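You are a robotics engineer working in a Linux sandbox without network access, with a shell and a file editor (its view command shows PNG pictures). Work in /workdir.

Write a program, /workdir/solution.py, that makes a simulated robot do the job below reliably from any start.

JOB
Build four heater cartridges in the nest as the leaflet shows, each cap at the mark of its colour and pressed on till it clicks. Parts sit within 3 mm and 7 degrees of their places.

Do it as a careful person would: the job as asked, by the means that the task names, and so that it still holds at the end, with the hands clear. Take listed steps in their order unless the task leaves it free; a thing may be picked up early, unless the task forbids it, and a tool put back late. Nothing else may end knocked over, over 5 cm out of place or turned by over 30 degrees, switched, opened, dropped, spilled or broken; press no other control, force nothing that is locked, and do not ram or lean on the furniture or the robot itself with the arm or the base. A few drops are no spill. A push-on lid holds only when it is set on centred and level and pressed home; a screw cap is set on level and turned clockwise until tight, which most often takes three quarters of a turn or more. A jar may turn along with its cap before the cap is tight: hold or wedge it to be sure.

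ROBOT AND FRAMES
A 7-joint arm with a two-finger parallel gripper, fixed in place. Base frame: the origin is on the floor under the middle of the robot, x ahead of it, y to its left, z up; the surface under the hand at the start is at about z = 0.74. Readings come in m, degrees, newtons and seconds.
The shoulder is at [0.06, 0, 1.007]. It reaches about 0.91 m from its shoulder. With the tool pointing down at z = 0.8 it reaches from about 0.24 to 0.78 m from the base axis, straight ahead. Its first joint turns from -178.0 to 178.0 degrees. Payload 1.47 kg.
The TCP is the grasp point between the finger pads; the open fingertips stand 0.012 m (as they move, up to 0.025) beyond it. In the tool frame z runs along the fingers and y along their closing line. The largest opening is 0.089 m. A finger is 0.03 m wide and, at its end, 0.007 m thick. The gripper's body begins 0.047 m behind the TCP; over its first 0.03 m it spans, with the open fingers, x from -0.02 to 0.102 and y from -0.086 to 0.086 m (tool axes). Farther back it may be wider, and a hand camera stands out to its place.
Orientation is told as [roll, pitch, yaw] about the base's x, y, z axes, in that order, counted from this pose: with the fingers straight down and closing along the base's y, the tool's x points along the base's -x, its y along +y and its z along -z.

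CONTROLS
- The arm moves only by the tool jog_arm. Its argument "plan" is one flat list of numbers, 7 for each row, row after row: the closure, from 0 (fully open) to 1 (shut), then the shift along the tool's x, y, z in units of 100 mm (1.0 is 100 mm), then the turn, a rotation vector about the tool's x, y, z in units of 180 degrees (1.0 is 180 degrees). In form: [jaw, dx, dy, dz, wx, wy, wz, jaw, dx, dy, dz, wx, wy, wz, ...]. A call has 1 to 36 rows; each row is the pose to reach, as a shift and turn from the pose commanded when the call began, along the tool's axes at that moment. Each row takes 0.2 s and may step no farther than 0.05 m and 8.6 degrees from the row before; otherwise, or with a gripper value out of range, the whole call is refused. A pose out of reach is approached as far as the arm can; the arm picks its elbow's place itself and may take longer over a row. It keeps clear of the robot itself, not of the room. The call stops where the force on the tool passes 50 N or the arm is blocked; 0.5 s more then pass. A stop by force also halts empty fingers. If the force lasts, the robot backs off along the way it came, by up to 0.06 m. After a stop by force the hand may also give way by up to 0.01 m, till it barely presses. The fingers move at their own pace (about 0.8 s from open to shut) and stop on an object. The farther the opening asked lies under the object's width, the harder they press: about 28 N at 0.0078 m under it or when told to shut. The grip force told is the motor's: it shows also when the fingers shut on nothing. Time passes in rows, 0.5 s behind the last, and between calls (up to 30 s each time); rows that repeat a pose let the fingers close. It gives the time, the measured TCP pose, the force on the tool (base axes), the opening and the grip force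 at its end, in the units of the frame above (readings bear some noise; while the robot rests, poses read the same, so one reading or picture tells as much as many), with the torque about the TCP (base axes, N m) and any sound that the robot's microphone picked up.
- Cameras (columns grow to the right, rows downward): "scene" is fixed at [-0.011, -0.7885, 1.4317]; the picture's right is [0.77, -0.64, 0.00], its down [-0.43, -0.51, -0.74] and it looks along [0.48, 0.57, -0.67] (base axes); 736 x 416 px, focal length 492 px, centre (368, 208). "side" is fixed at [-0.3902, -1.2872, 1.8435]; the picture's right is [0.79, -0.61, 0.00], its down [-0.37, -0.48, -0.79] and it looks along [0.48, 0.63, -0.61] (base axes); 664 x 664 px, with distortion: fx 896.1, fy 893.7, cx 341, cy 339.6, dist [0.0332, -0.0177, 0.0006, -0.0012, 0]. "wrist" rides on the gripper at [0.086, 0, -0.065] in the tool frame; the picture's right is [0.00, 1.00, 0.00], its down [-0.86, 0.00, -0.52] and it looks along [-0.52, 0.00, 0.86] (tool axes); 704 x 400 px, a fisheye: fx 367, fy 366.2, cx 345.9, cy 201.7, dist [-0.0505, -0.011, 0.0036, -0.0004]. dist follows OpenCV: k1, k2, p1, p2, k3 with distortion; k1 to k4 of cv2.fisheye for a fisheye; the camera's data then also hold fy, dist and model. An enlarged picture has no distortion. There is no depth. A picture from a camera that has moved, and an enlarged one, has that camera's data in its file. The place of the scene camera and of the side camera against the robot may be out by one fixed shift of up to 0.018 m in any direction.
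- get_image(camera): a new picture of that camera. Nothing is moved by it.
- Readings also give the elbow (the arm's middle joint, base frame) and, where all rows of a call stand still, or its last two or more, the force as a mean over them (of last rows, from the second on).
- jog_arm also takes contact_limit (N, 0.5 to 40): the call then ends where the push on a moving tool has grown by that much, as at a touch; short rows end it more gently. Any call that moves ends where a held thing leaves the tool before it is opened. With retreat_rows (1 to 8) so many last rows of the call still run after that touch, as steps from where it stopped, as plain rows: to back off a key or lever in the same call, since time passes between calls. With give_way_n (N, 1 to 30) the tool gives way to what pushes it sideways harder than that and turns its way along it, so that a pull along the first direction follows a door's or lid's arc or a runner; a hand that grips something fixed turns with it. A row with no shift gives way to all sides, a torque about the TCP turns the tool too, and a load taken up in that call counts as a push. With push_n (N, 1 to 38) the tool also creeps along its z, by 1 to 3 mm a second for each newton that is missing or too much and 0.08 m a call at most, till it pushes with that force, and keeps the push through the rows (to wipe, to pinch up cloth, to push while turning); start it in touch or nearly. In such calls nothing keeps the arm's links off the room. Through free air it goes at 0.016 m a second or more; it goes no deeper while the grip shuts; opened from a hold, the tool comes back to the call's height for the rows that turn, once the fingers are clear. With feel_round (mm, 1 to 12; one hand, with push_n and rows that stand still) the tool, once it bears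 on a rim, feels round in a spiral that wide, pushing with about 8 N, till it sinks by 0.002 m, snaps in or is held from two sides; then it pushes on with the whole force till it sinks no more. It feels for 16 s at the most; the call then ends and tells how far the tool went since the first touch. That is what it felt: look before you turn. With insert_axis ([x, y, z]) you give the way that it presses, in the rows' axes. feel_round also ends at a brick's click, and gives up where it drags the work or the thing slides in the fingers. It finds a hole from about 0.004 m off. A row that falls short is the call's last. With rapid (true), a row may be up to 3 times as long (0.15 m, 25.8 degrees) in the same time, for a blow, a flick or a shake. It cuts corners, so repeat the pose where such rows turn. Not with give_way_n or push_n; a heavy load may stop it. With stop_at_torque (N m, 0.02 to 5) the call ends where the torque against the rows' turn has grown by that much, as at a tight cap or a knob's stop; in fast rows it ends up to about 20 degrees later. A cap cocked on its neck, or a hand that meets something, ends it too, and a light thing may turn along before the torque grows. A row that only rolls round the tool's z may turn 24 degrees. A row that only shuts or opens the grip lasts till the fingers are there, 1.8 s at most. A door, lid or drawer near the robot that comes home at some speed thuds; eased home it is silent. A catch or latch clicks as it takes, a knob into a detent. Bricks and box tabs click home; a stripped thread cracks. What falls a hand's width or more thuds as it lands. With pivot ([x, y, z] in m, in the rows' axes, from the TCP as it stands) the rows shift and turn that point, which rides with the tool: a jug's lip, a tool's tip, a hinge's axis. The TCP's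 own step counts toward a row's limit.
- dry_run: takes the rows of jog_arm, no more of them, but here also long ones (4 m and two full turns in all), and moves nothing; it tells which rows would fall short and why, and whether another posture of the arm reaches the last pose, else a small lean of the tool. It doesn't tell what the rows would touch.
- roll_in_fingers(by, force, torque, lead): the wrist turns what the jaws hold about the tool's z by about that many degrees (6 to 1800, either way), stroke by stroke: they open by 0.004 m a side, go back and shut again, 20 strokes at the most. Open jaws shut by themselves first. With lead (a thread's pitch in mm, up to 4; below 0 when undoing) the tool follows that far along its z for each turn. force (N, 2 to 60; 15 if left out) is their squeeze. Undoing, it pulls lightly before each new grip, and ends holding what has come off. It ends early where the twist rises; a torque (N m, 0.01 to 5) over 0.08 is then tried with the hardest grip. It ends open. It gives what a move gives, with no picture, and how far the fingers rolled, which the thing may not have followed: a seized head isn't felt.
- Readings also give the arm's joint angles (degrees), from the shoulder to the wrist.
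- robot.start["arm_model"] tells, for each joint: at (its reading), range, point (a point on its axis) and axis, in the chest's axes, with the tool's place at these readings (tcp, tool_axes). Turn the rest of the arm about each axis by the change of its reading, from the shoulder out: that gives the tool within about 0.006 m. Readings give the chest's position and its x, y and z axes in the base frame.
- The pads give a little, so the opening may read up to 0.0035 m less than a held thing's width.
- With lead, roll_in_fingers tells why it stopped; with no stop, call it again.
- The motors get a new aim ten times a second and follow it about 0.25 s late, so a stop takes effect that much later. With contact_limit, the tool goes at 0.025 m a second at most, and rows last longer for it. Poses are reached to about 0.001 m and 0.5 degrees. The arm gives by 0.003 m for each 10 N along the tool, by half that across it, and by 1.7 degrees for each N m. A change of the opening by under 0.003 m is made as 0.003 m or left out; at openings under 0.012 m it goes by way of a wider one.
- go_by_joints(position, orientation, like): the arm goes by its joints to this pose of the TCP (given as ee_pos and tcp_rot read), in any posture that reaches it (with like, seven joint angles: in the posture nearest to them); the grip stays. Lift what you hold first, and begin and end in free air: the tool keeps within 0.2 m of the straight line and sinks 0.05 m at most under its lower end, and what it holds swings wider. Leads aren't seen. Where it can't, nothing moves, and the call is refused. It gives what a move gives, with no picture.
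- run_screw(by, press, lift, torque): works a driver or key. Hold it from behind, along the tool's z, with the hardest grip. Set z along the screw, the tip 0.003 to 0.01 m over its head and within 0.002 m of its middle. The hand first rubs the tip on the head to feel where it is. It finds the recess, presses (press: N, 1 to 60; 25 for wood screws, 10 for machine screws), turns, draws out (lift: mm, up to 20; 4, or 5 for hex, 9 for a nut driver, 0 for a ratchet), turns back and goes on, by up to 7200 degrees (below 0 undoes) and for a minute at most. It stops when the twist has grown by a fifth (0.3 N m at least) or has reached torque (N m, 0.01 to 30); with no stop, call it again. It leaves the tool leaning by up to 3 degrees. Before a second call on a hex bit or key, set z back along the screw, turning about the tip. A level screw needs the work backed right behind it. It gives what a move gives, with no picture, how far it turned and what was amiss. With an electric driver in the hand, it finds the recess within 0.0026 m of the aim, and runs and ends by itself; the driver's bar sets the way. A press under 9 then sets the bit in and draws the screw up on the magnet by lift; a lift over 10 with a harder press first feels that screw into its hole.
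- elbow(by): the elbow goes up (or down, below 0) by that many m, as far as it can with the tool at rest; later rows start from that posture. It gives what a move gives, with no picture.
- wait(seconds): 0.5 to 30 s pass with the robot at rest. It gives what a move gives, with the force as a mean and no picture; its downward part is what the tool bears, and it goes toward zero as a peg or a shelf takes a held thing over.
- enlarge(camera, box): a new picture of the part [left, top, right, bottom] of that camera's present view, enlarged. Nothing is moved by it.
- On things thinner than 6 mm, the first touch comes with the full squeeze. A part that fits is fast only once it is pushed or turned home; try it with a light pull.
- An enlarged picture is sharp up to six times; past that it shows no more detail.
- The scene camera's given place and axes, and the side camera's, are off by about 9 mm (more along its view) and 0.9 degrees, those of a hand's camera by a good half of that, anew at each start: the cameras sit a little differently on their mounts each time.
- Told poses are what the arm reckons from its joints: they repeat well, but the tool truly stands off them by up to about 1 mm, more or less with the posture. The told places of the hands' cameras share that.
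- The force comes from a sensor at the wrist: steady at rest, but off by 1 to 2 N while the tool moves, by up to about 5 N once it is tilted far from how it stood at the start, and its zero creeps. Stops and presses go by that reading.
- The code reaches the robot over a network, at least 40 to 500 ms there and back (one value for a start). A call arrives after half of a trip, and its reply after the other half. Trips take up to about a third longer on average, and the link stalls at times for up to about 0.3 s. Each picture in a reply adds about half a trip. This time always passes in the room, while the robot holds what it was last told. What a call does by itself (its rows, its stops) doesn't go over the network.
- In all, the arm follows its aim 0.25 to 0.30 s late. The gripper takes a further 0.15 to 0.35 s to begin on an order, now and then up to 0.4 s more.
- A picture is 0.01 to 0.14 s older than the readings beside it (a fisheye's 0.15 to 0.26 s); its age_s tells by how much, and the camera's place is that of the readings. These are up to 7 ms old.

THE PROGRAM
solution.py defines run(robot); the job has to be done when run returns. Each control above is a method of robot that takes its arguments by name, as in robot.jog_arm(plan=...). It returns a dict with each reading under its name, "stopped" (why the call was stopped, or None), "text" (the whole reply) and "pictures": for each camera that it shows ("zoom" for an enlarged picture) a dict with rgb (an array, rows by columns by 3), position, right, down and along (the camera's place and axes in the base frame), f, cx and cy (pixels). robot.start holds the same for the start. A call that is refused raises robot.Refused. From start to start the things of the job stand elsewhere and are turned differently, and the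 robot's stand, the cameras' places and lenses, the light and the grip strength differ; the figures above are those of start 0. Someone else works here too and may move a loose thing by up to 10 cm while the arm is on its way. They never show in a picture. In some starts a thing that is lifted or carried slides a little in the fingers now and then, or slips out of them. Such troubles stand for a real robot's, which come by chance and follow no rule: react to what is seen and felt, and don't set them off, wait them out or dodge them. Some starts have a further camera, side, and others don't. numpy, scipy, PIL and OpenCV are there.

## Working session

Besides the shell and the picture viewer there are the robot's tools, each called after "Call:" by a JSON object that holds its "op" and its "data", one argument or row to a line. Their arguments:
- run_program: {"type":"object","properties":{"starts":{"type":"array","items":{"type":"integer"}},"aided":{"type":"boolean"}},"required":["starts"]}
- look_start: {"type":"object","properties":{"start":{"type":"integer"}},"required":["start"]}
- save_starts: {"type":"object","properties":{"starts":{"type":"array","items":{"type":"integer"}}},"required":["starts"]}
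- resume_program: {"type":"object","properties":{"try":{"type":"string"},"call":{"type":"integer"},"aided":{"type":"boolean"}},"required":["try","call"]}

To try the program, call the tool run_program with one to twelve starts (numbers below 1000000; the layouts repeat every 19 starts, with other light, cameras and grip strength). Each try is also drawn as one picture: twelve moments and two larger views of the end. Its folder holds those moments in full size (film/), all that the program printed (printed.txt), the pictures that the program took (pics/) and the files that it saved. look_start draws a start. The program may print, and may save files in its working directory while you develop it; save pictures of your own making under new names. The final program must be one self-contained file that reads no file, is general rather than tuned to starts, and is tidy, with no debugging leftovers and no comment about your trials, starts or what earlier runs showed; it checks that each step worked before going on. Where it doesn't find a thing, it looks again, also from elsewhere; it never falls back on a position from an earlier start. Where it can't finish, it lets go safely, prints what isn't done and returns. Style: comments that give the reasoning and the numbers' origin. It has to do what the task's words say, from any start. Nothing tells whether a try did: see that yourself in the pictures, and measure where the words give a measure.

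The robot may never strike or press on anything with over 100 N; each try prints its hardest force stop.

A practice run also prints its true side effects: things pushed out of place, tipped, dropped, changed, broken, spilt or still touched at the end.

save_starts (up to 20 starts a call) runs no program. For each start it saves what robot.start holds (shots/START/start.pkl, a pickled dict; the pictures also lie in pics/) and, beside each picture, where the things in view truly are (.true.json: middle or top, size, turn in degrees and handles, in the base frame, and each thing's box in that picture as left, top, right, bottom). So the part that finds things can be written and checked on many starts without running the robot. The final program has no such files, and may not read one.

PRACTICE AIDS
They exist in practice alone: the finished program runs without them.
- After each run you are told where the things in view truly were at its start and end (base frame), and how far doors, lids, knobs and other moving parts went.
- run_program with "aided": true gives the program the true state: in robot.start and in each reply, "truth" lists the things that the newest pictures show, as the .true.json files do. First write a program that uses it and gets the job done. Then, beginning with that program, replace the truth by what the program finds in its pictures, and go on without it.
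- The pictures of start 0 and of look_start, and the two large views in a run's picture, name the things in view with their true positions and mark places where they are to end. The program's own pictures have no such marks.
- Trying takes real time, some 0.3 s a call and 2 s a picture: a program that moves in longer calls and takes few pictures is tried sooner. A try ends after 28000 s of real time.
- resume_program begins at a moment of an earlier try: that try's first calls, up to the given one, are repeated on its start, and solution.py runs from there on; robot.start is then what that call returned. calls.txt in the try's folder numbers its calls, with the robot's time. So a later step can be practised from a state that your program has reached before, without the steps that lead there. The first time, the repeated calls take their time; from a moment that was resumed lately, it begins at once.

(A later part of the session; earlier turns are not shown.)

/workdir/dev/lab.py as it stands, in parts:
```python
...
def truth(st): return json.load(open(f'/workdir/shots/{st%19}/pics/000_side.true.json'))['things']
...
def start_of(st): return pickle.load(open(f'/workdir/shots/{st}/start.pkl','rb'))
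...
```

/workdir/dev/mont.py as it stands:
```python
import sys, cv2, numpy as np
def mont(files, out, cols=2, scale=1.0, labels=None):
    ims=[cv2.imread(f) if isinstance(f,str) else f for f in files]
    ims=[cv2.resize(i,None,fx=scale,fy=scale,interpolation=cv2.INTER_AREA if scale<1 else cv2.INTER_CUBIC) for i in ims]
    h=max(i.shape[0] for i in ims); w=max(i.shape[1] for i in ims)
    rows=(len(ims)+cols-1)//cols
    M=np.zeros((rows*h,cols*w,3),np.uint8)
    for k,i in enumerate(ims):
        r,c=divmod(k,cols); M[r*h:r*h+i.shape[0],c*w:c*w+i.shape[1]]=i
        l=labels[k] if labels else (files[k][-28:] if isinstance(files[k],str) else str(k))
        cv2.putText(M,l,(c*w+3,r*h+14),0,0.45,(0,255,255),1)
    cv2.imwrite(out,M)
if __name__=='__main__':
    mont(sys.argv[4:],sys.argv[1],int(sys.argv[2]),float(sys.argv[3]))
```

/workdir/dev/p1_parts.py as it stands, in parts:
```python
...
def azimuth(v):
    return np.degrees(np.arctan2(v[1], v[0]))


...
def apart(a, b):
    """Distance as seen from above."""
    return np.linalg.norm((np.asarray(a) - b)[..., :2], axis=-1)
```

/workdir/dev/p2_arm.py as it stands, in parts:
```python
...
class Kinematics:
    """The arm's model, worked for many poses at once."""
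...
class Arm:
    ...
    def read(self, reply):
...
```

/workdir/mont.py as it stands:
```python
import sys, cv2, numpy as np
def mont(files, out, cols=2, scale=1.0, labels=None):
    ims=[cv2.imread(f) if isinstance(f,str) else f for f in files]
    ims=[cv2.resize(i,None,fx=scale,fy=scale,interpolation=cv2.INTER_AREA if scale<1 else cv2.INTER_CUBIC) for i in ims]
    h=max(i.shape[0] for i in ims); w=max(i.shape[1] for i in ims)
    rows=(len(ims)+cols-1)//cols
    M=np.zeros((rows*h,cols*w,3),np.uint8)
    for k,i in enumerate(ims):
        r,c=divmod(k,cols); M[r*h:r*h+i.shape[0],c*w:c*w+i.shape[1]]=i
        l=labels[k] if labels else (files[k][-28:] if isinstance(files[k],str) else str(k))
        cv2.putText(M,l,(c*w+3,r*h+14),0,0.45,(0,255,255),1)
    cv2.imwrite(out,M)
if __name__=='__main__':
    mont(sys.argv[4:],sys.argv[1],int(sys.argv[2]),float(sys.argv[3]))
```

```bash
cd /workdir && sed -n 1,270p dev/p7_build.py
```

```text
# ---------------------------------------------------------------------------
# The work itself
# ---------------------------------------------------------------------------
class Eyes:
    """The wrist camera."""

    def __init__(self, robot, arm):
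        self.robot, self.arm = robot, arm
        self.lens = robot.start["pictures"]["wrist"]
        self.mount_error = np.zeros(6)

    def view(self, picture):
        view = View(picture, self.mount_error, self.arm.gap)
        self.arm.agree_with(view)
        return view

    def wide(self):
        return self.view(self.robot.get_image(camera="wrist")["pictures"]["wrist"])

    def close_up(self, parts, margin):
        """An enlarged picture that takes in these parts and a margin round them."""
        right, down, along = (self.arm.R @ CAMERA_AXES).T
        now = View(dict(self.lens, position=self.arm.p + self.arm.R @ CAMERA_AT, right=right, down=down, along=along),
                   self.mount_error, self.arm.gap)
        points, radii = (np.concatenate(values) for values in
                         zip(*(part.shape.spine(part.pose.p, part.pose.axis) for part in parts)))
        pixels = now.project(points + (radii + margin)[:, None] * np.array([right, -right, down, -down])[:, None])
        low, high = pixels.min((0, 1)), pixels.max((0, 1))
        size = np.array(self.lens["rgb"].shape[1::-1])
        half = np.clip((high - low).max(), 60, size[1] - 2) / 2
        middle = np.clip((low + high) / 2, half, size - half)
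        box = [*(middle - half).tolist(), *(middle + half).tolist()]
        return self.view(self.robot.enlarge(camera="wrist", box=box)["pictures"]["zoom"])


class Builder:
    OVERVIEW = 0.30         # the TCP's height over the bench at which the hand clears the leaflet
    HOVER = 35 * MM         # from a grip back to where the part is looked at
    GOOD_FIT = 0.45         # in close-ups true parts fit by 0.55 to 0.98, wrong poses by under 0.4
    ATTEMPTS = 7

    def __init__(self, robot):
        self.arm = Arm(robot)
        self.eyes = Eyes(robot, self.arm)
        self.nest = self.survey = None
        self.stacks = {}        # the parts that are built in, for each colour
        self.loose = []         # the parts that were seen lying about
        self.misled = []        # what looked like a part from afar, but was none
        self.held = self.hold = None

    # ----- getting about -----

    def built(self):
        return [part for stack in self.stacks.values() for part in stack]

    def room(self, without=()):
        return Room(self.survey, [part for part in self.loose + self.built() if part not in without])

    def planner(self, without=()):
        return Planner(self.arm.model, self.room(without))

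    def overview(self, target):
        """The tool's pose high over the bench with the camera looking at a point from above."""
        shoulder = self.arm.model.shoulder
        distance, direction = apart(target, shoulder), azimuth(target - shoulder)
        camera = np.clip(distance, 0.40, 0.66)
        # With a lean of 31 degrees the camera looks straight down, from 0.04 m beyond the TCP and
        # 0.4 m over the bench. 8 degrees less keep the point away from the fingers in the picture.
        lean = 23 + np.degrees(np.arctan2(distance - camera, 0.4))
        return (at_height(shoulder + (camera - 0.04) * heading(direction), BENCH + self.OVERVIEW),
                hand_facing(direction, lean))

    def expect_held(self):
        if self.held and (self.arm.grip_force < 1.5 or self.arm.gap < self.arm.opening + 0.5 * MM):
            lost, self.held = self.held, None
            raise Trouble(f"the {lost.shape.name} is not in the fingers")

    def feel(self, move, *pose, **options):
        """Runs a move and gives the reason if it was stopped. The robot's own alarm that a
        part has left the fingers can be false, so the grip decides that."""
        for _ in range(4):
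            stopped = move(*pose, **options)
            self.expect_held()
            if "left the tool" not in (stopped or ""):
                break
        return stopped

    def go(self, move, *pose):
        stopped = self.feel(move, *pose)
        if stopped:
            raise Trouble(f"the arm was stopped on its way: {stopped}")

    def swing(self, p, R):
        self.go(self.arm.swing, p, R, self.arm.model.solve(p[None], R[None])[0][0])

    def travel(self, p, R, may_detour=True):
        """Up, across and down to a pose in free air."""
        arm, room = self.arm, self.room()
        points = np.vstack(hand_points(round(arm.gap, 3)))
        if self.held:
            spine, radii = self.held.shape.spine(self.hold.p, self.hold.axis)
            points = np.vstack([points, *(spine + radii[:, None] * side for side in (X, -X, UP, -UP))])

        def raised(ps, Rs, lift):
            """The places moved up till the whole hand is that far over all but the boxes and the leaflet."""
            return np.c_[ps[:, :2], np.maximum(ps[:, 2], room.ceiling + lift - (Rs[:, 2] @ points.T).min(1))]

        def clear(ps, Rs):
            costs = room.crowding(ps[:, None] + points @ Rs.transpose(0, 2, 1), Room.BODY_MARGINS)
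            return costs.max() <= max(costs[0], costs[-1])

        ends = np.array([arm.p, p]), np.array([arm.R, R])
        q = arm.model.solve(raised(*ends, 15 * MM)[1:], R[None])[0][0]
        turns = np.array([arm.R, *arm.joint_path(q)[1][1:-1], R])
        straight = raised(np.linspace(*raised(*ends, 15 * MM), len(turns)), turns, 15 * MM)
        swings = []
        for lift in (15 * MM, 40 * MM, 80 * MM, 120 * MM) if np.abs(q - arm.joints).max() > 0.3 else ():
            start, end = raised(*ends, lift)
            (q,), (strain,), _ = arm.model.solve(end[None], R[None])
            ps, Rs = arm.joint_path(q)
            ps += np.linspace(start - arm.p, np.zeros(3), len(ps))
            # Where the wrist turns over, the hand strays farther from the even path.
            spare = 38 * MM if np.abs(q - arm.joints)[4:6].max() > 1 else 8 * MM
            if strain < np.inf and np.all(raised(ps, Rs, spare) == ps) and clear(ps, Rs):
                swings.append((start, end, q))
                break
        if swings:
            (start, end, q), = swings
            if start[2] > arm.p[2] + 2 * MM:
                self.go(arm.move, start)
            self.go(arm.swing, end, R, q)
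        elif may_detour and not (clear(straight, turns) and apart(straight, arm.model.shoulder).min() > 0.24):
            between = unit_vector(at_height(arm.p + p - 2 * arm.model.shoulder, 0))
            self.travel(at_height(arm.model.shoulder + 0.4 * between, BENCH + 0.25), hand_facing(azimuth(between)), False)
            self.travel(p, R, False)
        else:
            corners = [0, -1] if np.abs(q - arm.joints).max() < 0.3 else slice(None)
            self.go(arm.follow, list(zip(straight[corners], turns[corners])) + [(p, R)])
        if np.linalg.norm(arm.p - p) > 1.5 * MM:
            self.go(arm.move, p, R)
        if np.linalg.norm(arm.p - p) > 4 * MM or angle_between(arm.R[:, 2], R[:, 2]) > 3:
            raise Trouble("the arm did not get to where it was sent")

    # ----- finding things -----

    def find_the_nest(self):
        """Looks round for the nest, surveys the bench and calibrates the camera."""
        shoulder = self.arm.model.shoulder
        for distance, direction in itertools.product((0.45, 0.65), (15, -25, 55, -65, 95, -105)):
            self.swing(*self.overview(shoulder + distance * heading(direction)))
            self.nest = find_nest(self.eyes.wide())
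            if self.nest:
                break
        else:
            raise Trouble("the nest is nowhere to be seen")
        self.stacks = {colour: [] for colour in self.nest.bores}
        # Turning and leaning the hand about the marks tells the camera's shift from its tilt.
        marks, views = np.mean(list(self.nest.marks.values()), axis=0), []
        for facing, lean, distance in ((0, 25, 0.27), (-60, 0, 0.21), (-120, 20, 0.25), (-50, -15, 0.27),
                                       (0, 0, 0.20), (50, 25, 0.21), (120, 0, 0.23), (65, -10, 0.28)):
            R = hand_facing(azimuth(self.nest.back) + facing, lean)
            self.swing(marks - R @ (CAMERA_AT + distance * CAMERA_AXES[:, 2]), R)
            views.append(self.eyes.wide())
        self.go(self.arm.move, at_height(self.arm.p, BENCH + self.OVERVIEW))
        from_above = self.look_over_bench()
        self.eyes.mount_error, self.nest = calibrate(views + from_above, self.nest)
        self.take_stock(from_above)

    def look_over_bench(self, shift=0.0):
        """Wide pictures that show every place within reach at least twice."""
        self.arm.set_opening(FULL_OPENING)
        views = []
        for along, back in ((-0.14, 0.14), (-0.38, 0.08), (-0.36, -0.14), (-0.18, -0.19), (0, -0.21), (0.2, -0.19),
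                            (0.44, -0.18), (0.32, -0.03), (0.52, 0.1), (0.3, 0.16), (0.1, 0.06)):
            pose = self.overview(self.nest.point(along + shift, back + shift / 2, 0))
            (self.travel if self.survey else self.swing)(*pose)
            views.append(self.eyes.wide())
        return views

    def missing(self, shape):
        return [colour for colour, stack in self.stacks.items() if len(stack) <= STEPS.index(shape)]

    def take_stock(self, views, odd=None):
        """Maps the bench and lists the parts still needed; the shape odd is sought in any pose."""
        self.survey, self.loose = Survey(views, self.nest), []
        known = self.misled + self.built()
        for shape in (CAP, SHELL, WICK, CONTACT, UNIT):
            if self.missing(shape):
                found = self.survey.find(shape, [shape.rise], [TRAY_FLOOR / 2], self.loose + known, 24)
                self.loose += [part for part in found[:len(self.missing(shape))]
                               if part.pose.fit > 0.55 * found[0].pose.fit]
        if odd:
            rises = (-90, -20, 0, 20, 40, 60, 90) if odd is UNIT else (-90, -20, 0, 90)
            self.loose += self.survey.find(odd, rises, [TRAY_FLOOR / 2], self.loose + known, 40, False)[:5]

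    def inspect(self, part):
        """Measures a part that lies about from two sides; tells whether it is one."""
        shape, views = part.shape, []
        sideways = np.cross(UP, unit_vector(at_height(part.pose.p - self.arm.model.shoulder, 0)))
        for side in (0.09, -0.09):
            self.travel(*self.overview(part.pose.p + side * sideways))
            views.append(self.eyes.close_up([part], 30 * MM))
        starts = search(shape, views, [part.pose], (X, Y, UP), 6 * MM, 1.5 * MM)
        pose = best_fit(shape, views, starts, reach=2 * MM)
        if self.agreement(shape, views, pose) < 0.55:
            guesses = [Pose(at_height(part.pose.p, self.nest.bench + 2 * MM + shape.over_lowest(rise)), heading(a, rise))
                       for rise in range(-90, 91, 15) for a in range(0, 360, 12 if abs(rise) < 90 else 360)]
            starts = search(shape, views, guesses, (X, Y), 30 * MM, 3 * MM, keep=10)
            pose = max(pose, best_fit(shape, views, starts, reach=4 * MM), key=lambda pose: pose.fit)
        pose.fit = self.agreement(shape, views, pose)
        trace("inspect", shape, views, pose) #DEV
        if pose.fit < self.GOOD_FIT or any(other.covers(pose.p) for other in self.built()):
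            return False
        part.pose = self.survey.settled(shape, pose)
        if shape is CAP:
            part.colour = cap_colour(views[0], pose)
        return True

    @staticmethod
    def agreement(shape, views, pose):
        """The worst fit in any view, each allowed the millimetre by which the arm may stand off."""
        return min(refine(shape, [view], pose, view.axes.T[:2], reach=1.2 * MM).fit for view in views)

    def choose(self, shape, colour):
        """A part for this bore, with the plan for it. If none is in sight, looks anew from other places."""
        problem = f"no {colour + ' ' if shape is CAP else ''}{shape.name} is to be seen"
        for look in range(4):
            if look:
                # Every other look gives what was taken for no part another chance.
                self.misled *= look % 2 == 0
                self.take_stock(self.look_over_bench((0, 0.06, -0.06)[look - 1]), shape if look > 1 else None)
            for part in [part for part in self.loose if part.shape is shape and part.colour in ("", colour)]:
                ready = part.pose.axis[2] > 0.99 and part.pose.fit > self.GOOD_FIT
                if not ready and not self.inspect(part):
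                    self.loose.remove(part)
                    self.misled.append(part)
                elif part.colour in ("", colour):
                    try:
                        return part, *self.planner([part] + self.stacks[colour]).plan(part, self.nest.bores[colour])
                    except Trouble as trouble:
                        problem = str(trouble)
        raise GiveUp(problem)

    # ----- handling -----

    def pick(self, part, reach):
        """Looks at the part from just above, takes it and lifts it free."""
        arm, shape, hold = self.arm, part.shape, reach.hold
        upright = part.pose.axis[2] > 0.99
        arm.set_opening(hold.opening)
        self.travel(reach.p + self.HOVER * way_out(reach.R), reach.R)
        view = self.eyes.close_up([part], 10 * MM)
        starts = search(shape, [view], [part.pose], (X, Y), 8 * MM)
        # Two views gave a lying part's height and slope better than this one can.
        pose = best_fit(shape, [view], starts, (X, Y, UP) if upright else (X, Y), tipping=False)
        trace("pick", shape, [view], pose) #DEV
        if pose.fit < self.GOOD_FIT or (shape is CAP and cap_colour(view, pose) != part.colour):
            raise Trouble(f"the {shape.name} is no longer where it was seen")
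        p, R = hold.tool_pose_near(pose, reach.R)
        self.go(arm.move, p + 0.6 * self.HOVER * way_out(R), R)
        if arm.move(p, R, contact_limit=5) and np.linalg.norm(arm.p - p) > 2 * MM:
            raise Trouble(f"the fingers met something {np.linalg.norm(arm.p - p) / MM:.0f} mm short of the {shape.name}")
        arm.set_opening(max(hold.width - shape.squeeze * MM, 0))
        print(f"    grip {arm.gap / MM:.1f} {arm.grip_force} f {arm.force}") #DEV
        self.loose.remove(part)
        self.held, self.hold = part, hold
        self.expect_held()
        self.go(arm.move, p + self.HOVER * way_out(R), R)
```

```bash
cd /workdir && sed -n 271,490p dev/p7_build.py; cat dev/debug.py dev/lab.py dev/ed.py sumlog.sh
```

```text
    def let_go(self):
        self.held = None
        self.arm.set_opening(self.hold.width + 10 * MM)
        self.go(self.arm.move, self.arm.p + self.HOVER * way_out(self.arm.R))

    def pose_in_hand(self):
        return Pose(self.arm.p + self.arm.R @ self.hold.p, self.arm.R @ self.hold.axis)

    def lay_down(self, reach):
        self.travel(reach.p + 25 * MM * UP, reach.R)
        self.feel(self.arm.move, reach.p - 2 * MM * UP, reach.R, contact_limit=3)
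        self.loose.insert(0, replace(self.held, pose=self.pose_in_hand()))
        self.let_go()

    def clear_hand(self):
        """After trouble: puts down what is still held, and backs the fingers out of where they are."""
        for _ in range(2):
            try:
                if self.held:
                    laying = self.planner().laying(self.held.shape, self.hold)
                    if laying.cost < np.inf:
                        self.lay_down(laying)
            except Trouble as trouble:
                print(f"while putting a part down: {trouble}")
        if self.held:
            self.arm.move(at_height(self.arm.p, self.nest.bench), contact_limit=3)
            self.held = None
            self.arm.set_opening(self.arm.gap + 10 * MM)
        self.arm.move(self.arm.p + self.HOVER * way_out(self.arm.R))

    def in_nest(self, colour):
        """The nest's body round a bore and what is built into it."""
        return [Part(BLOCK, Pose(self.nest.bores[colour], UP))] + self.stacks[colour]

    def held_shape(self):
        shape = self.held.shape
        return replace(shape, squash=self.arm.gap / self.hold.width) if shape is WICK else shape

    def see_held(self, colour):
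        """Measures the hold anew; gives the picture, and whether the part has moved in the fingers.
        Between flat pads it can only slide and swivel."""
        shape, told = self.held_shape(), self.pose_in_hand()
        mouth = Pose(self.nest.bores[colour] + SHELL.seat * MM * UP * bool(self.stacks[colour]), UP)
        view = self.eyes.close_up([Part(shape, told), Part(BORE, mouth)], 8 * MM)
        view.in_the_way = self.in_nest(colour)
        R, told = view.tool_R, self.pose_in_hand()
        starts = search(shape, [view], [told], (R[:, 0], R[:, 2]), 4 * MM, keep=2)
        pose = best_fit(shape, [view], starts, tipping=False)
        swivelled = refine(shape, [view], pose, (X, Y, UP), [np.cross(told.axis, R[:, 1])])
        if swivelled.fit < 0.6:
            guesses = [Pose(told.p, turn(R[:, 1], angle) @ told.axis) for angle in range(-48, 49, 4)]
            for start in search(shape, [view], guesses, (R[:, 0], R[:, 2]), 18 * MM, 1.2 * MM, keep=5):
                other = refine(shape, [view], start, (X, Y, UP), [np.cross(start.axis, R[:, 1])])
                swivelled = max(swivelled, other, key=lambda pose: pose.fit)
        if swivelled.fit > pose.fit + 0.02:
            pose = swivelled
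        trace("held", shape, [view], pose) #DEV
        if pose.fit < self.GOOD_FIT:
            raise Trouble(f"the {shape.name} is not to be made out in the fingers")
        # The distance from the camera is told by the part's size alone, and that is good to a percent
        # or two. While the part shows where it should, the known hold is the better guess for it.
        sight = unit_vector(told.p - view.eye)
        if np.linalg.norm(np.cross(pose.p - told.p, sight)) < 1.2 * MM:
            pose.p = pose.p - 0.7 * ((pose.p - told.p) @ sight) * sight
        self.hold = replace(self.hold, p=(pose.p - view.tool_p) @ R, axis=pose.axis @ R)
        return view, np.linalg.norm(pose.p - told.p) > 3 * MM or angle_between(pose.axis, told.axis) > 4

    def see_target(self, colour, view):
        """The point that the held part's axis must go through. Seen in the same picture as the
        part, the arm's own error of up to a millimetre drops out."""
        shape, stack = self.held.shape, self.stacks[colour]
        guide = stack[0 if shape in (WICK, UNIT) else -1] if stack else Part(BORE, Pose(self.nest.bores[colour], UP))
        view.in_the_way = [part for part in self.in_nest(colour) if part is not guide]
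        view.in_the_way.append(Part(shape, self.pose_in_hand()))
        pose = refine(guide.shape, [view], guide.pose, (X, Y), reach=1 * MM)
        trace("target", guide.shape, [view], pose) #DEV
        if pose.fit < self.GOOD_FIT or apart(pose.p, guide.pose.p) > 2.5 * MM:
            pose = guide.pose
        return pose.p + (WIRE_END * pose.axis if shape is CONTACT else 0)

    def insert(self, colour):
        """Brings the held part over its bore, lines it up by sight and lowers it by feel."""
        arm, shape, bore, stack = self.arm, self.held.shape, self.nest.bores[colour], self.stacks[colour]
        top = bore[2] + (0, SHELL.seat * MM, SHELL.seat * MM, WIRE_TOP, WIRE_TOP)[len(stack)]
        over = Pose(at_height(bore, top + 12 * MM + shape.below), UP)
        nudges = [(0, 0), (0, 0), (1, 0), (-1, 0), (0, 1), (0, -1), (2, 0), (-2, 0)]
        planned = None
        for _ in range(14):
            if planned is None or abs(self.hold.tilt - planned.hold.tilt) > 6:
                planner = self.planner(stack)
                planned, = planner.cheapest([planner.insertions(shape, self.hold, bore)])
                if planned.cost == np.inf or not -40 < self.hold.tilt < 100:
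                    raise Trouble(f"the {shape.name} has swivelled too far in the fingers")
            self.travel(*self.hold.tool_pose_near(over, planned.R))
            view, moved = self.see_held(colour)
            if moved:
                continue
            if not nudges:
                break
            facing = unit_vector(at_height(np.cross(arm.R[:, 1], UP), 0))
            target = self.see_target(colour, view) + 0.7 * MM * np.array(nudges.pop(0)) @ [facing, arm.R[:, 1]]
            p, R = self.hold.tool_pose_near(Pose(at_height(target, over.p[2] - 6 * MM), UP), arm.R)
            self.go(arm.move, p, R)
            lowest = release_height(shape, self.hold, R, bore)
            on_seat = lowest < bore[2] + (shape.seat + 1) * MM
            bottom = p - (over.p[2] - 6 * MM - lowest + 2 * MM * on_seat) * UP
            stopped = self.feel(arm.move, bottom, R, contact_limit=shape.push) #DEV
            short = self.pose_in_hand().p[2] - lowest
            print(f"    lowered: short {short / MM:.1f} aim-bore {((target - bore)[:2] / MM).round(1)} err {((arm.p - bottom)[:2] / MM).round(1)} f {arm.force} {(stopped or '')[15:150]} {arm.sounds}") #DEV
            # A part that caught on an edge may have slid in the fingers instead of stopping the hand.
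            if short < (CAP_PROUD if shape is CAP else 3 * MM) and not self.see_held(colour)[1]:
                self.let_go()
                return
            self.go(arm.move, p, R)
        raise Trouble(f"the {shape.name} does not go in")

    def see_seated(self, shape, colour):
        """Looks into the bore; gives the part's pose if it is there, seated or standing proud."""
        seat = seated_pose(shape, self.nest.bores[colour])
        R = hand_facing(azimuth(self.nest.back))
        self.travel(at_height(seat.p - 0.03 * self.nest.back, self.nest.bench + 0.15), R)
        view = self.eyes.close_up([Part(shape, seat)], 12 * MM)
        view.in_the_way = self.in_nest(colour)
        # Higher up, the rim of the shell can pass for a part, so the fit has to be better there.
        for heights, least_fit in (((0, 2), 0.58), (range(4, 40, 4), 0.68)):
            guesses = [Pose(seat.p + height * MM * UP, UP) for height in heights]
            starts = search(shape, [view], guesses, (X, Y, UP), 2.1 * MM, 0.7 * MM)
            pose = best_fit(shape, [view], starts, tipping=False, reach=0.7 * MM)
            trace("seated", shape, [view], pose, f"off {((pose.p - seat.p) / MM).round(1)}") #DEV
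            if pose.fit > least_fit and apart(pose.p, seat.p) < 2.5 * MM:
                return best_fit(shape, [view], [pose], tipping=shape is UNIT, reach=0.5 * MM)
        return None

    def press_cap(self, cap):
        """Presses on both sides of the brass contact with the fingertips, harder and harder, till it clicks."""
        arm, R = self.arm, hand_facing(azimuth(self.nest.back))
        arm.set_opening(19 * MM)
        touch = cap.p + fingertip(19 * MM) * UP
        self.travel(touch + 10 * MM * UP, R)
        unloaded = arm.force
        arm.move(touch - 6 * MM * UP, R, contact_limit=3)
        start, pressed = arm.p, np.zeros(3)
        for _ in range(16):
            force = arm.force - unloaded
            print(f"    press {force.round(1)} {((arm.p - start) / MM).round(1)} {arm.sounds}") #DEV
            if arm.sounds or force[2] > 44:
                break
            # The arm gives about 0.4 mm for each N, and strays sideways as it does; that is taken back.
            step = at_height(start - arm.p + 0.1 * MM * force, -np.clip(0.3 * (48 - force[2]), 0.8, 2.5) * MM)
            pressed += step
            if arm.move(arm.p + step):
                break
        arm.move(arm.p - pressed)
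        arm.move(start + 15 * MM * UP, R)
        return bool(arm.sounds)

    def finish_part(self, shape, colour):
        """Checks that the part is in its place, a cap pressed on, and books it; tells whether it is there."""
        pose = self.see_seated(shape, colour)
        if pose and shape is CAP and not self.arm.sounds:
            if not self.press_cap(pose):
                raise GiveUp(f"the {colour} cap did not click")
            pose = self.see_seated(shape, colour)
        if not pose:
            return False
        seat = seated_pose(shape, self.nest.bores[colour])
        if pose.p[2] > seat.p[2] + 3 * MM:
            raise GiveUp(f"the {shape.name} stands {(pose.p[2] - seat.p[2]) / MM:.0f} mm proud")
        self.stacks[colour].append(Part(shape, Pose(seat.p, pose.axis)))
        return True

    def fit_part(self, shape, colour):
        """One part from where it lies into its place, or to where it can be taken better."""
        part, pick, laying = self.choose(shape, colour)
        print(f"{shape.name} {colour}: at {part.pose.p.round(4)} {part.pose.axis.round(2)} fit {part.pose.fit:.2f} tilt {pick.hold.tilt:.0f} {(pick.hold.p / MM).round()} cost {pick.cost:.1f} {'lay %.1f' % laying.cost if laying else ''}") #DEV
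        self.pick(part, pick)
        if laying:
            self.lay_down(laying)
            return
        self.arm.sounds.clear()
        self.insert(colour)
        if not self.finish_part(shape, colour):
            raise Trouble(f"the {shape.name} is not in its place")

    def build(self):
        self.find_the_nest()
        for shape in STEPS:
            # From the right: a unit goes in with the hand on its side, over the shells still empty.
            for colour in reversed(self.nest.bores):
                for attempt in range(self.ATTEMPTS):
                    try:
                        self.fit_part(shape, colour)
                    except Trouble as trouble:
                        print(f"{colour} {shape.name}: {trouble}; looking again")
                        self.clear_hand()
                        self.arm.sounds.clear()
                        # A part that slipped out over its bore may well have fallen into it.
                        if not self.finish_part(shape, colour):
                            self.take_stock(self.look_over_bench())
                    if colour not in self.missing(shape):
                        break
                else:
                    raise GiveUp(f"the {colour} {shape.name} is not in after {self.ATTEMPTS} attempts")


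def run(robot):
    builder = Builder(robot)
    try:
        builder.build()
        print("All four cartridges are built.")
    except (Trouble, GiveUp) as trouble:
        print(f"Not done: {trouble}")
    builder.arm.move(at_height(builder.arm.p, BENCH + 0.25))


# ---- development only ----
import pickle, time, os, traceback
np.set_printoptions(suppress=True, linewidth=200, legacy='1.25')
_RD = []; _SH = []; _N = [0]; _T = [0]
def trace(tag, shape, views, pose, extra=''):
    _N[0] += 1
    v = views[0]
    hand = f" hand {((pose.p - v.tool_p) @ v.tool_R / MM).round(1)}" if tag == 'held' else ''
    print(f"  #{_N[0]} t{_T[0]:.0f} {tag} {shape.name} fit {pose.fit:.2f} p {pose.p.round(4)} off-vertical {angle_between(pose.axis, UP):.1f}{hand} {extra}")
    _SH.append(('fit', dict(n=_N[0], tag=tag, shape=shape.name, p=pose.p, axis=pose.axis, fit=pose.fit, views=[w.index for w in views], squash=shape.squash, way=[(q.shape.name, q.pose.p, q.pose.axis) for q in v.in_the_way]), None))
_view = Eyes.view
def _view2(self, picture):
    v = _view(self, picture); v.index = len(_SH)
    kind = 'zoom' if picture.get('model') != 'fisheye' else _KIND[0]
    _SH.append((kind, dict(picture, rgb=cv2.imencode('.png', picture['rgb'])[1], err=self.mount_error), self.arm.gap)); return v
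Eyes.view = _view2
_KIND = ['find']
_fn = find_nest
def find_nest(view):
    n = _fn(view)
    if n: _KIND[0] = 'cal'
    return n
_lob = Builder.look_over_bench
def _lob2(self, *a):
    _KIND[0] = 'survey'; return _lob(self, *a)
Builder.look_over_bench = _lob2
_ts = Builder.take_stock
def _ts2(self, *a):
    t = time.time(); _ts(self, *a)
    print('stock', [(sh.name, [round(p.pose.fit, 2) for p in self.loose if p.shape is sh]) for sh in STEPS], f'{time.time() - t:.0f}s nest {self.nest.middle.round(4)} err {(self.eyes.mount_error * 1e3).round(1)}')
Builder.take_stock = _ts2
_read = Arm.read
def _read2(self, reply):
    _T[0] = reply['t']; _RD.append([reply['t'], *reply['ee_pos'], *reply['tcp_rot'], *reply['joint angles'], *reply['force'], reply['finger_gap'], reply['grasp_force']])
    if reply.get('heard'): print('    heard', reply['heard'], reply['t'])
    if reply['stopped'] and 'as much as was asked' not in reply['stopped']: print('    STOP', reply['t'], reply['stopped'][:200])
    return _read(self, reply)
Arm.read = _read2
class _Spy:
    def __init__(s, r): s._r = r
    def __getattr__(s, n):
        f = getattr(s._r, n)
        if n != 'go_by_joints': return f
        def g(**k):
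            try: return f(**k)
            except s._r.Refused as e:
                print('    go_by_joints no:', str(e)[:200], np.round(k['position'], 3), np.round(k['orientation']), np.round(k['like'])); raise
        return g
_run = run
def run(robot):
    import io, contextlib, sys
    log = open('log.txt', 'w'); t = time.time(); err = None
    try:
        with contextlib.redirect_stdout(log): _run(_Spy(robot))
    except Exception:
        err = traceback.format_exc(); log.write(err)
    finally:
        log.close(); np.savetxt('reads.txt', np.array(_RD), fmt='%.4g'); pickle.dump(_SH, open('shots.pkl', 'wb'))
    L = [l.rstrip()[:110] for l in open('log.txt') if 'looking again' in l or 'Not done' in l or 'All four' in l or 'refused' in l]
    print('\n'.join(L[-4:]), f'[{time.time() - t:.0f}s]')
    if err: print(err[-700:])
import pickle,json,glob,time,sys,os
sys.path.insert(0,'/workdir/dev')
for n in sorted(glob.glob('/workdir/dev/p[0-9]_*.py')): exec(compile(open(n).read(),n,'exec'))
from mont import mont
np.set_printoptions(suppress=True,linewidth=170,precision=4,legacy='1.25')
SH={s.name:s for s in STEPS+(BORE,BLOCK)}
def truth(st): return json.load(open(f'/workdir/shots/{st%19}/pics/000_side.true.json'))['things']
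def rundir(run): return glob.glob(f'/workdir/runs/{int(run):03d}_*')[0] if str(run).isdigit() else f'/workdir/runs/{run}'
class Run:
    def __init__(s,run):
        s.dir=rundir(run); s.S=pickle.load(open(s.dir+'/shots.pkl','rb')); s.fits={d['n']:d for k,d,g in s.S if k=='fit'}; s.cache={}
        s.err=[d['err'] for k,d,g in s.S if k!='fit' and 'err' in d][-1]
    def view(s,i):
        if i not in s.cache:
            k,d,g=s.S[i]; d=dict(d)
            if d['rgb'].ndim<3: d['rgb']=cv2.imdecode(d['rgb'],1)
            s.cache[i]=View(d,s.err,g)
        return s.cache[i]
    def views(s,kind): return [s.view(i) for i,(k,d,g) in enumerate(s.S) if k==kind]
    def fit(s,n):
        f=s.fits[n]; vs=[s.view(i) for i in f['views']]
        for v in vs: v.in_the_way=[Part(SH[a],Pose(b,c)) for a,b,c in f.get('way',[])]
        return replace(SH[f['shape']],squash=f['squash']) if f.get('squash',1)!=1 else SH[f['shape']],vs,Pose(f['p'],f['axis'],f['fit'])
    def show(s,ns,out='/tmp/a.png',cols=3,scale=0.6,edges=False):
        ims=[];labels=[]
        for n in ns:
            sh,vs,pose=s.fit(n)
            for v in vs: ims.append(draw(sh,v,pose,edges=edges)); labels.append(f"#{n} {s.fits[n]['tag']} {pose.fit:.2f}")
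        if os.path.exists(out): os.remove(out)
        mont(ims,out,cols,scale,labels)
def load(run):
    S=pickle.load(open(rundir(run)+'/shots.pkl','rb')); V=[(t,View(dict(p,rgb=p['rgb'] if p['rgb'].ndim==3 else cv2.imdecode(p['rgb'],1)),np.zeros(6),g)) for t,p,g in S if t in('find','cal','survey')][:30]
    nest=find_nest([v for t,v in V if t=='find'][-1]); err,nest=calibrate([v for t,v in V if t in('cal','survey')][:19],nest)
    for t,v in V: v.correct(err)
    return V,nest
def draw(shape,v,pose,im=None,col=(0,0,255),edges=True):
    if im is None:
        im=v.rgb[...,::-1].copy()
        if edges:
            v.edges(1); e=np.linalg.norm(v.edge_maps['thin'],axis=2); im=np.maximum(im,(e*200).astype(np.uint8)[...,None]*np.array([1,1,0],np.uint8))
    o=Outline(shape,v,pose.p,pose.axis,1e-3); uv=v.project(pose.p+o.local@o.frames(pose.p[None],pose.axis[None])[0])
    for u in uv: cv2.circle(im,(int(u[0]*16),int(u[1]*16)),22 if o.scale>2500 else 8,col,-1,cv2.LINE_AA,4)
    return im
def start_of(st): return pickle.load(open(f'/workdir/shots/{st}/start.pkl','rb'))
def mapimg(S,parts=(),pts=None,scale=1.3):
    im=np.median([np.where(v.shows(S.grid)[...,None],v.sample(S.grid),np.nan) for v in S.views],0) if 0 else np.nanmedian([np.where(v.shows(S.grid)[...,None],v.sample(S.grid),np.nan) for v in S.views],0)
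    im=np.nan_to_num(im).astype(np.uint8)[...,::-1].copy(); h=S.heights-S.nest.bench
    for lv,c in ((.002,(255,255,0)),(.02,(0,255,0)),(.05,(0,0,255)),(.15,(255,0,255))):
        cv2.drawContours(im,cv2.findContours((h>lv).astype(np.uint8),cv2.RETR_LIST,cv2.CHAIN_APPROX_NONE)[0],-1,c,1)
    for p in parts:
        r,c=S.cells(p.shape.spine(p.pose.p,p.pose.axis)[0]); im[r,c]=(0,0,255)
    if pts is not None: r,c=S.cells(pts); im[r,c]=(0,255,255)
    return cv2.resize(im[::-1],None,fx=scale,fy=scale)
P1,P2,P3,P4,P5,P6,P7=[f'/workdir/dev/{n}.py' for n in('p1_parts','p2_arm','p3_view','p4_nest','p5_bench','p6_plan','p7_build')]
DBG='/workdir/dev/debug.py'
def sub(path,old,new,count=1):
    s=open(path).read(); assert old in s,(path,old[:80]); open(path,'w').write(s.replace(old,new,count))
def between(path,a,b,new):
    s=open(path).read(); i=s.index(a); j=s.index(b,i) if b else len(s); open(path,'w').write(s[:i]+new+s[j:])
#!/bin/bash
# brief of run logs: troubles with the lines before them
for d in "$@"; do for f in /workdir/runs/$d*/log.txt; do echo "== $(basename $(dirname $f))"; grep -n -B${B:-2} -E "looking again|Not done|STOP|thud|while putting|Traceback" $f | grep -v "^--" | cut -c1-${W:-165}; done; done
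```

```bash
cd /workdir && ls runs && B=3 ./sumlog.sh 014 | head -120
```

```text
001_start0
003_start0
005_start0
006_start0
007_start0
008_start0
009_start0
010_start10
010_start14
010_start15
010_start8
011_start0
012_start0
012_start2
013_start0
014_start1
014_start3
014_start4
014_start5
014_start6
014_start7
== 014_start1
39-  #24 t175 seated shell fit 0.87 p [0.3792 0.3899 0.8066] off-vertical 0.0 off [-0.1  0.4 -0.1]
40-wick blue: at [0.2052 0.4786 0.7855] [0. 0. 1.] fit 0.55 tilt -0 [ 0.  0. 10.] cost 0.0 
41-  #25 t179 pick wick fit 0.74 p [0.2057 0.4773 0.787 ] off-vertical 0.0 
42:    STOP 185.1 stopped in row 3: the held thing left the tool; the commanded pose is now the measured one
140-contact red: at [0.5043 0.0454 0.7545] [0. 0. 1.] fit 0.58 tilt -0 [ 0.  0. 18.] cost 0.0 
141-  #86 t559 pick contact fit 0.92 p [0.5049 0.0453 0.7551] off-vertical 0.0 
142-    grip 12.7 17.6 f [-0.19  0.08  0.46]
143:red contact: the contact is not in the fingers; looking again
144:    STOP 565.5 stopped in row 1: the held thing left the tool; the commanded pose is now the measured one
219-    press [-0.8 -3.2 18.4] [ 0.4  0.1 -1. ] []
220-    heard snap 790.1
221-    press [-2.1 -2.8 20.3] [-0.4  0.9 -2.4] ['snap']
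222:    STOP 791.2 stopped in row 2: the held thing left the tool; the commanded pose is now the measured one
== 014_start3
1-    go_by_joints no: it found no way there; nothing moved [-0.097 -0.589  1.04 ] [ 0. 23. 75.] [-105.    9.    0.  102.    0.   46.    0.]
2:Not done: the arm was stopped on its way: the arm fell short
== 014_start4
189-  #112 t930 seated cap fit 0.83 p [0.5375 0.3712 0.8172] off-vertical 0.0 off [0.5 0.3 0.9]
190-cap green: at [0.6865 0.0822 0.7629] [0. 0. 1.] fit 0.78 tilt -0 [ 4.  0. 12.] cost 0.3 
191-  #113 t939 pick cap fit 0.02 p [0.6686 0.0872 0.7496] off-vertical 0.0 
192:green cap: the cap is no longer where it was seen; looking again
== 014_start5
33-  #20 t185 seated shell fit 0.89 p [0.4909 0.0062 0.8088] off-vertical 0.0 off [-0.7  0.1  0.1]
34-wick blue: at [0.4168 0.1633 0.7881] [0. 0. 1.] fit 0.56 tilt -0 [ 0.  0. 10.] cost 0.0 
35-  #21 t189 pick wick fit 0.85 p [0.417  0.1631 0.7895] off-vertical 0.0 
36:    STOP 195.4 stopped in row 3: the held thing left the tool; the commanded pose is now the measured one
37-    grip 21.7 9.4 f [ 0.24 -0.31  0.22]
38:    STOP 197.3 stopped in row 2: the held thing left the tool; the commanded pose is now the measured one
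39:blue wick: the wick is not in the fingers; looking again
58-  #33 t306 seated wick fit 0.80 p [ 0.491  -0.1098  0.7932] off-vertical 0.0 off [-0.4  0.1  0.6]
59-wick yellow: at [0.4169 0.1643 0.789 ] [0. 0. 1.] fit 0.65 tilt -0 [ 0.  0. 10.] cost 0.0 
60-  #34 t311 pick wick fit 0.89 p [0.4177 0.1638 0.7896] off-vertical 0.0 
61:    STOP 317.9 stopped in row 3: the held thing left the tool; the commanded pose is now the measured one
67-  #38 t334 seated wick fit 0.82 p [ 0.4903 -0.0519  0.7934] off-vertical 0.0 off [-1.2 -0.1  0.8]
68-wick red: at [0.3777 0.3214 0.7883] [0. 0. 1.] fit 0.62 tilt -0 [ 0.  0. 10.] cost 0.0 
69-  #39 t341 pick wick fit 0.83 p [0.3791 0.3203 0.7896] off-vertical 0.0 
70:    STOP 347.0 stopped in row 3: the held thing left the tool; the commanded pose is now the measured one
71-    grip 27.2 0.1 f [ 0.27  0.05 -0.35]
72:red wick: the wick is not in the fingers; looking again
84-  #47 t604 inspect wick fit 0.13 p [ 0.2372 -0.0523  0.7531] off-vertical 89.9 
85-  #48 t612 inspect wick fit 0.13 p [ 0.3277 -0.2312  0.7272] off-vertical 99.7 
86-  #49 t618 inspect wick fit 0.10 p [ 0.4729 -0.2713  0.7387] off-vertical 94.6 
87:Not done: no wick is to be seen
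== 014_start6
== 014_start7
34-wick blue: at [0.4533 0.1463 0.7876] [0. 0. 1.] fit 0.66 tilt -0 [ 0.  0. 10.] cost 0.0 
35-  #21 t200 pick wick fit 0.86 p [0.4533 0.1466 0.7879] off-vertical 0.0 
36-    grip 17.7 8.1 f [-0.25 -0.05  1.9 ]
37:blue wick: the wick is not in the fingers; looking again
72-stock [('shell', []), ('wick', [0.33, 0.33]), ('unit', [0.58, 0.55, 0.52, 0.51]), ('contact', [0.62, 0.6, 0.59, 0.57]), ('cap', [0.75, 0.71, 0.69, 0.64])] 32s nes
73-  #44 t552 inspect wick fit 0.29 p [0.3649 0.322  0.7447] off-vertical 116.3 
74-  #45 t561 inspect wick fit 0.24 p [ 0.5026 -0.5076  0.7364] off-vertical 97.4 
75:Not done: no hold on the wick leads to its place
```

```bash
cd /workdir && grep -h -A0 "grip " runs/014_start*/log.txt | awk '{print $2,$3}' | sort -n | awk '{printf "%s/%s ", $1,$2} END{print ""}'; python3 - <<'E'
import numpy as np
for s in (1,4,5,6,7):
    r=np.loadtxt(f'runs/014_start{s}/reads.txt')
    m=(r[:,-2]>0.016)&(r[:,-2]<0.0225)
    print(s, [(round(a*1e3,1),round(b,1)) for a,b in r[m][:30,-2:]])
E
```

```text
/ / / / / / / / / / / / / / / / / / / / / / / / / / / / / / / / / / / / / / / / / / / / / / / / / / / / / / / / / / / / / / / / / / / / / / / / / / / / / / / / / / 8.0/27.2 8.0/27.9 12.3/18.8 12.4/17.5 12.4/21.6 12.7/17.2 12.7/17.6 12.7/19.8 12.7/21.5 12.8/17.9 12.8/18.9 12.8/21.3 12.8/21.5 12.8/21.5 12.8/22.2 17.7/8.1 18.4/5.1 18.4/5.9 18.5/5.0 18.7/5.7 18.8/6.3 18.9/4.6 19.0/3.4 19.2/3.2 19.2/3.8 19.2/4.4 19.2/4.4 19.2/4.5 19.2/5.1 19.2/5.3 19.2/5.3 19.2/6.4 19.6/3.5 21.7/9.4 22.4/8.2 24.4/26.9 24.4/27.3 24.4/27.4 24.4/27.7 24.5/21.7 24.5/21.8 24.5/22.1 24.5/22.2 24.8/22.1 24.8/27.0 24.8/27.1 24.8/27.3 24.8/27.3 24.8/27.3 25.2/27.8 27.2/0.1 28.7/21.8 28.7/22.1 28.7/22.4 28.7/22.8 28.8/27.4 28.8/27.5 28.8/27.5 28.8/27.7 28.9/26.2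 28.9/26.7 28.9/26.8 28.9/27.1 28.9/27.1 28.9/27.3 28.9/27.5 28.9/27.6 28.9/27.6 28.9/27.6 28.9/27.9 28.9/27.9 32.8/24.8 32.8/27.1 32.8/27.7 33.1/26.8 33.1/27.1 33.1/27.5 33.2/26.7 33.2/27.1 33.2/27.5 33.7/22.6 33.7/26.8 33.7/27.6 
1 [(np.float64(22.4), np.float64(8.2)), (np.float64(18.9), np.float64(5.3)), (np.float64(18.9), np.float64(5.3)), (np.float64(18.9), np.float64(4.8)), (np.float64(18.9), np.float64(5.7)), (np.float64(18.9), np.float64(4.8)), (np.float64(18.5), np.float64(5.4)), (np.float64(19.2), np.float64(4.4)), (np.float64(19.2), np.float64(3.8)), (np.float64(19.2), np.float64(4.6)), (np.float64(19.2), np.float64(4.5)), (np.float64(19.2), np.float64(4.4)), (np.float64(19.2), np.float64(4.9)), (np.float64(19.2), np.float64(4.3)), (np.float64(18.9), np.float64(4.6)), (np.float64(18.9), np.float64(4.5)), (np.float64(18.9), np.float64(4.4)), (np.float64(18.9), np.float64(4.0)), (np.float64(18.9), np.float64(3.9)), (np.float64(18.9), np.float64(4.8)), (np.float64(18.9), np.float64(4.3)), (np.float64(18.5), np.float64(5.0)), (np.float64(18.5), np.float64(4.8)), (np.float64(18.5), np.float64(4.7)), (np.float64(18.5), np.float64(4.5)), (np.float64(18.5), np.float64(4.8)), (np.float64(18.5), np.float64(4.6)), (np.float64(18.5), np.float64(5.1)), (np.float64(19.2), np.float64(0.1)), (np.float64(19.2), np.float64(0.1))]
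4 [(np.float64(19.6), np.float64(3.5)), (np.float64(19.6), np.float64(4.4)), (np.float64(19.6), np.float64(3.6)), (np.float64(19.6), np.float64(3.9)), (np.float64(19.6), np.float64(4.1)), (np.float64(19.6), np.float64(3.6)), (np.float64(19.6), np.float64(3.9)), (np.float64(19.2), np.float64(4.4)), (np.float64(19.2), np.float64(4.6)), (np.float64(19.2), np.float64(4.3)), (np.float64(19.2), np.float64(4.5)), (np.float64(19.2), np.float64(4.9)), (np.float64(19.2), np.float64(4.5)), (np.float64(19.2), np.float64(4.5)), (np.float64(19.2), np.float64(3.2)), (np.float64(18.9), np.float64(4.3)), (np.float64(18.9), np.float64(3.7)), (np.float64(18.9), np.float64(3.9)), (np.float64(18.9), np.float64(4.0)), (np.float64(18.9), np.float64(4.1)), (np.float64(18.9), np.float64(4.1)), (np.float64(19.2), np.float64(3.8)), (np.float64(19.2), np.float64(3.7)), (np.float64(19.2), np.float64(3.5)), (np.float64(19.2), np.float64(3.7)), (np.float64(19.2), np.float64(3.2)), (np.float64(19.2), np.float64(2.7)), (np.float64(19.2), np.float64(3.3)), (np.float64(18.9), np.float64(0.0)), (np.float64(18.9), np.float64(0.2))]
5 [(np.float64(21.7), np.float64(9.4)), (np.float64(17.3), np.float64(0.1)), (np.float64(17.3), np.float64(0.0)), (np.float64(17.3), np.float64(0.0)), (np.float64(17.3), np.float64(0.1)), (np.float64(18.4), np.float64(5.9)), (np.float64(18.4), np.float64(5.5)), (np.float64(18.4), np.float64(5.8)), (np.float64(18.4), np.float64(6.2)), (np.float64(18.4), np.float64(5.6)), (np.float64(18.4), np.float64(5.5)), (np.float64(18.4), np.float64(5.6)), (np.float64(19.2), np.float64(6.4)), (np.float64(19.2), np.float64(5.8)), (np.float64(19.2), np.float64(6.3)), (np.float64(19.2), np.float64(5.5)), (np.float64(19.2), np.float64(6.0)), (np.float64(19.2), np.float64(5.8)), (np.float64(19.2),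 np.float64(5.6)), (np.float64(19.2), np.float64(4.5)), (np.float64(18.4), np.float64(5.5)), (np.float64(18.4), np.float64(5.9)), (np.float64(18.4), np.float64(6.2)), (np.float64(18.4), np.float64(5.7)), (np.float64(18.4), np.float64(5.8)), (np.float64(18.4), np.float64(5.9)), (np.float64(18.8), np.float64(6.6)), (np.float64(19.2), np.float64(5.5)), (np.float64(19.2), np.float64(6.5))]
6 [(np.float64(19.2), np.float64(5.3)), (np.float64(19.2), np.float64(5.8)), (np.float64(19.2), np.float64(6.0)), (np.float64(19.2), np.float64(5.9)), (np.float64(19.2), np.float64(6.6)), (np.float64(19.2), np.float64(5.6)), (np.float64(19.2), np.float64(6.2)), (np.float64(19.2), np.float64(5.1)), (np.float64(19.2), np.float64(5.1)), (np.float64(19.2), np.float64(5.5)), (np.float64(19.2), np.float64(4.9)), (np.float64(19.2), np.float64(4.6)), (np.float64(19.2), np.float64(5.1)), (np.float64(19.2), np.float64(5.0)), (np.float64(18.8), np.float64(6.3)), (np.float64(18.8), np.float64(5.7)), (np.float64(18.8), np.float64(5.4)), (np.float64(18.8), np.float64(5.9)), (np.float64(18.8), np.float64(5.9)), (np.float64(18.8), np.float64(6.3)), (np.float64(18.8), np.float64(6.7)), (np.float64(19.2), np.float64(5.3)), (np.float64(19.2), np.float64(5.6)), (np.float64(19.2), np.float64(6.0)), (np.float64(19.2), np.float64(5.5)), (np.float64(19.2), np.float64(6.4)), (np.float64(19.2), np.float64(5.3)), (np.float64(19.2), np.float64(5.4)), (np.float64(19.2), np.float64(0.0)), (np.float64(19.2), np.float64(0.1))]
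7 [(np.float64(17.7), np.float64(8.1)), (np.float64(19.0), np.float64(4.6)), (np.float64(19.0), np.float64(4.9)), (np.float64(18.7), np.float64(5.3)), (np.float64(19.0), np.float64(3.4)), (np.float64(19.0), np.float64(4.3)), (np.float64(19.0), np.float64(4.4)), (np.float64(19.0), np.float64(4.6)), (np.float64(19.0), np.float64(4.4)), (np.float64(19.0), np.float64(4.1)), (np.float64(19.0), np.float64(4.4)), (np.float64(18.4), np.float64(5.1)), (np.float64(18.4), np.float64(5.1)), (np.float64(18.4), np.float64(5.2)), (np.float64(18.4), np.float64(5.2)), (np.float64(18.4), np.float64(5.6)), (np.float64(18.4), np.float64(5.4)), (np.float64(18.4), np.float64(5.6)), (np.float64(18.7), np.float64(5.7)), (np.float64(18.7), np.float64(5.7)), (np.float64(18.7), np.float64(5.6)), (np.float64(18.7), np.float64(5.7)), (np.float64(18.7), np.float64(5.4)), (np.float64(18.7), np.float64(5.3)), (np.float64(18.7), np.float64(5.8))]
```

```bash
cd /workdir && cat > /tmp/t.py <<'E'
exec(open('dev/lab.py').read())
for st in range(19):
    T=truth(st); s=start_of(st); sh=Kinematics(s).shoulder
    if st==0: print([t['name'] for t in T]); print([t for t in T if 'unit' in t['name'] or 'heater' in t['name']][0])
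    n=[t for t in T if 'nest' in t['name']]
    p=np.array(n[0].get('middle',n[0].get('top'))) if n else None
    us=[np.array(t.get('middle',t.get('top'))) for t in T if 'unit' in t['name'] or 'heater' in t['name']]
    print(st,sh.round(2),np.array(s['ee_pos']).round(2), None if p is None else (round(apart(p,sh),2),round(azimuth(p-sh))), [round(float(apart(u,sh)),2) for u in us])
E
python3 /tmp/t.py
```

```text
['large shell', 'large wick', 'large unit', 'brass contact', 'large shell', 'large wick', 'large unit', 'brass contact', 'large shell', 'large wick', 'large unit', 'brass contact', 'large shell', 'large wick', 'large unit', 'brass contact']
{'name': 'large unit', 'centre': [0.435, -0.156, 0.75], 'size': [0.025, 0.025, 0.085], 'yaw': -172.0, 'tilt': 78, 'foot_top_z': [0.724, 0.775], 'box': [318, 334, 352, 357]}Traceback (most recent call last):
  File "/tmp/t.py", line 8, in <module>
    print(st,sh.round(2),np.array(s['ee_pos']).round(2), None if p is None else (round(apart(p,sh),2),round(azimuth(p-sh))), [round(float(apart(u,sh)),2) for u in us])
                                                                                                                                          ~~~~~^^^^^^
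  File "/workdir/dev/p1_parts.py", line 136, in apart
    return np.linalg.norm((np.asarray(a) - b)[..., :2], axis=-1)
                           ~~~~~~~~~~~~~~^~~
TypeError: unsupported operand type(s) for -: 'NoneType' and 'float'
```

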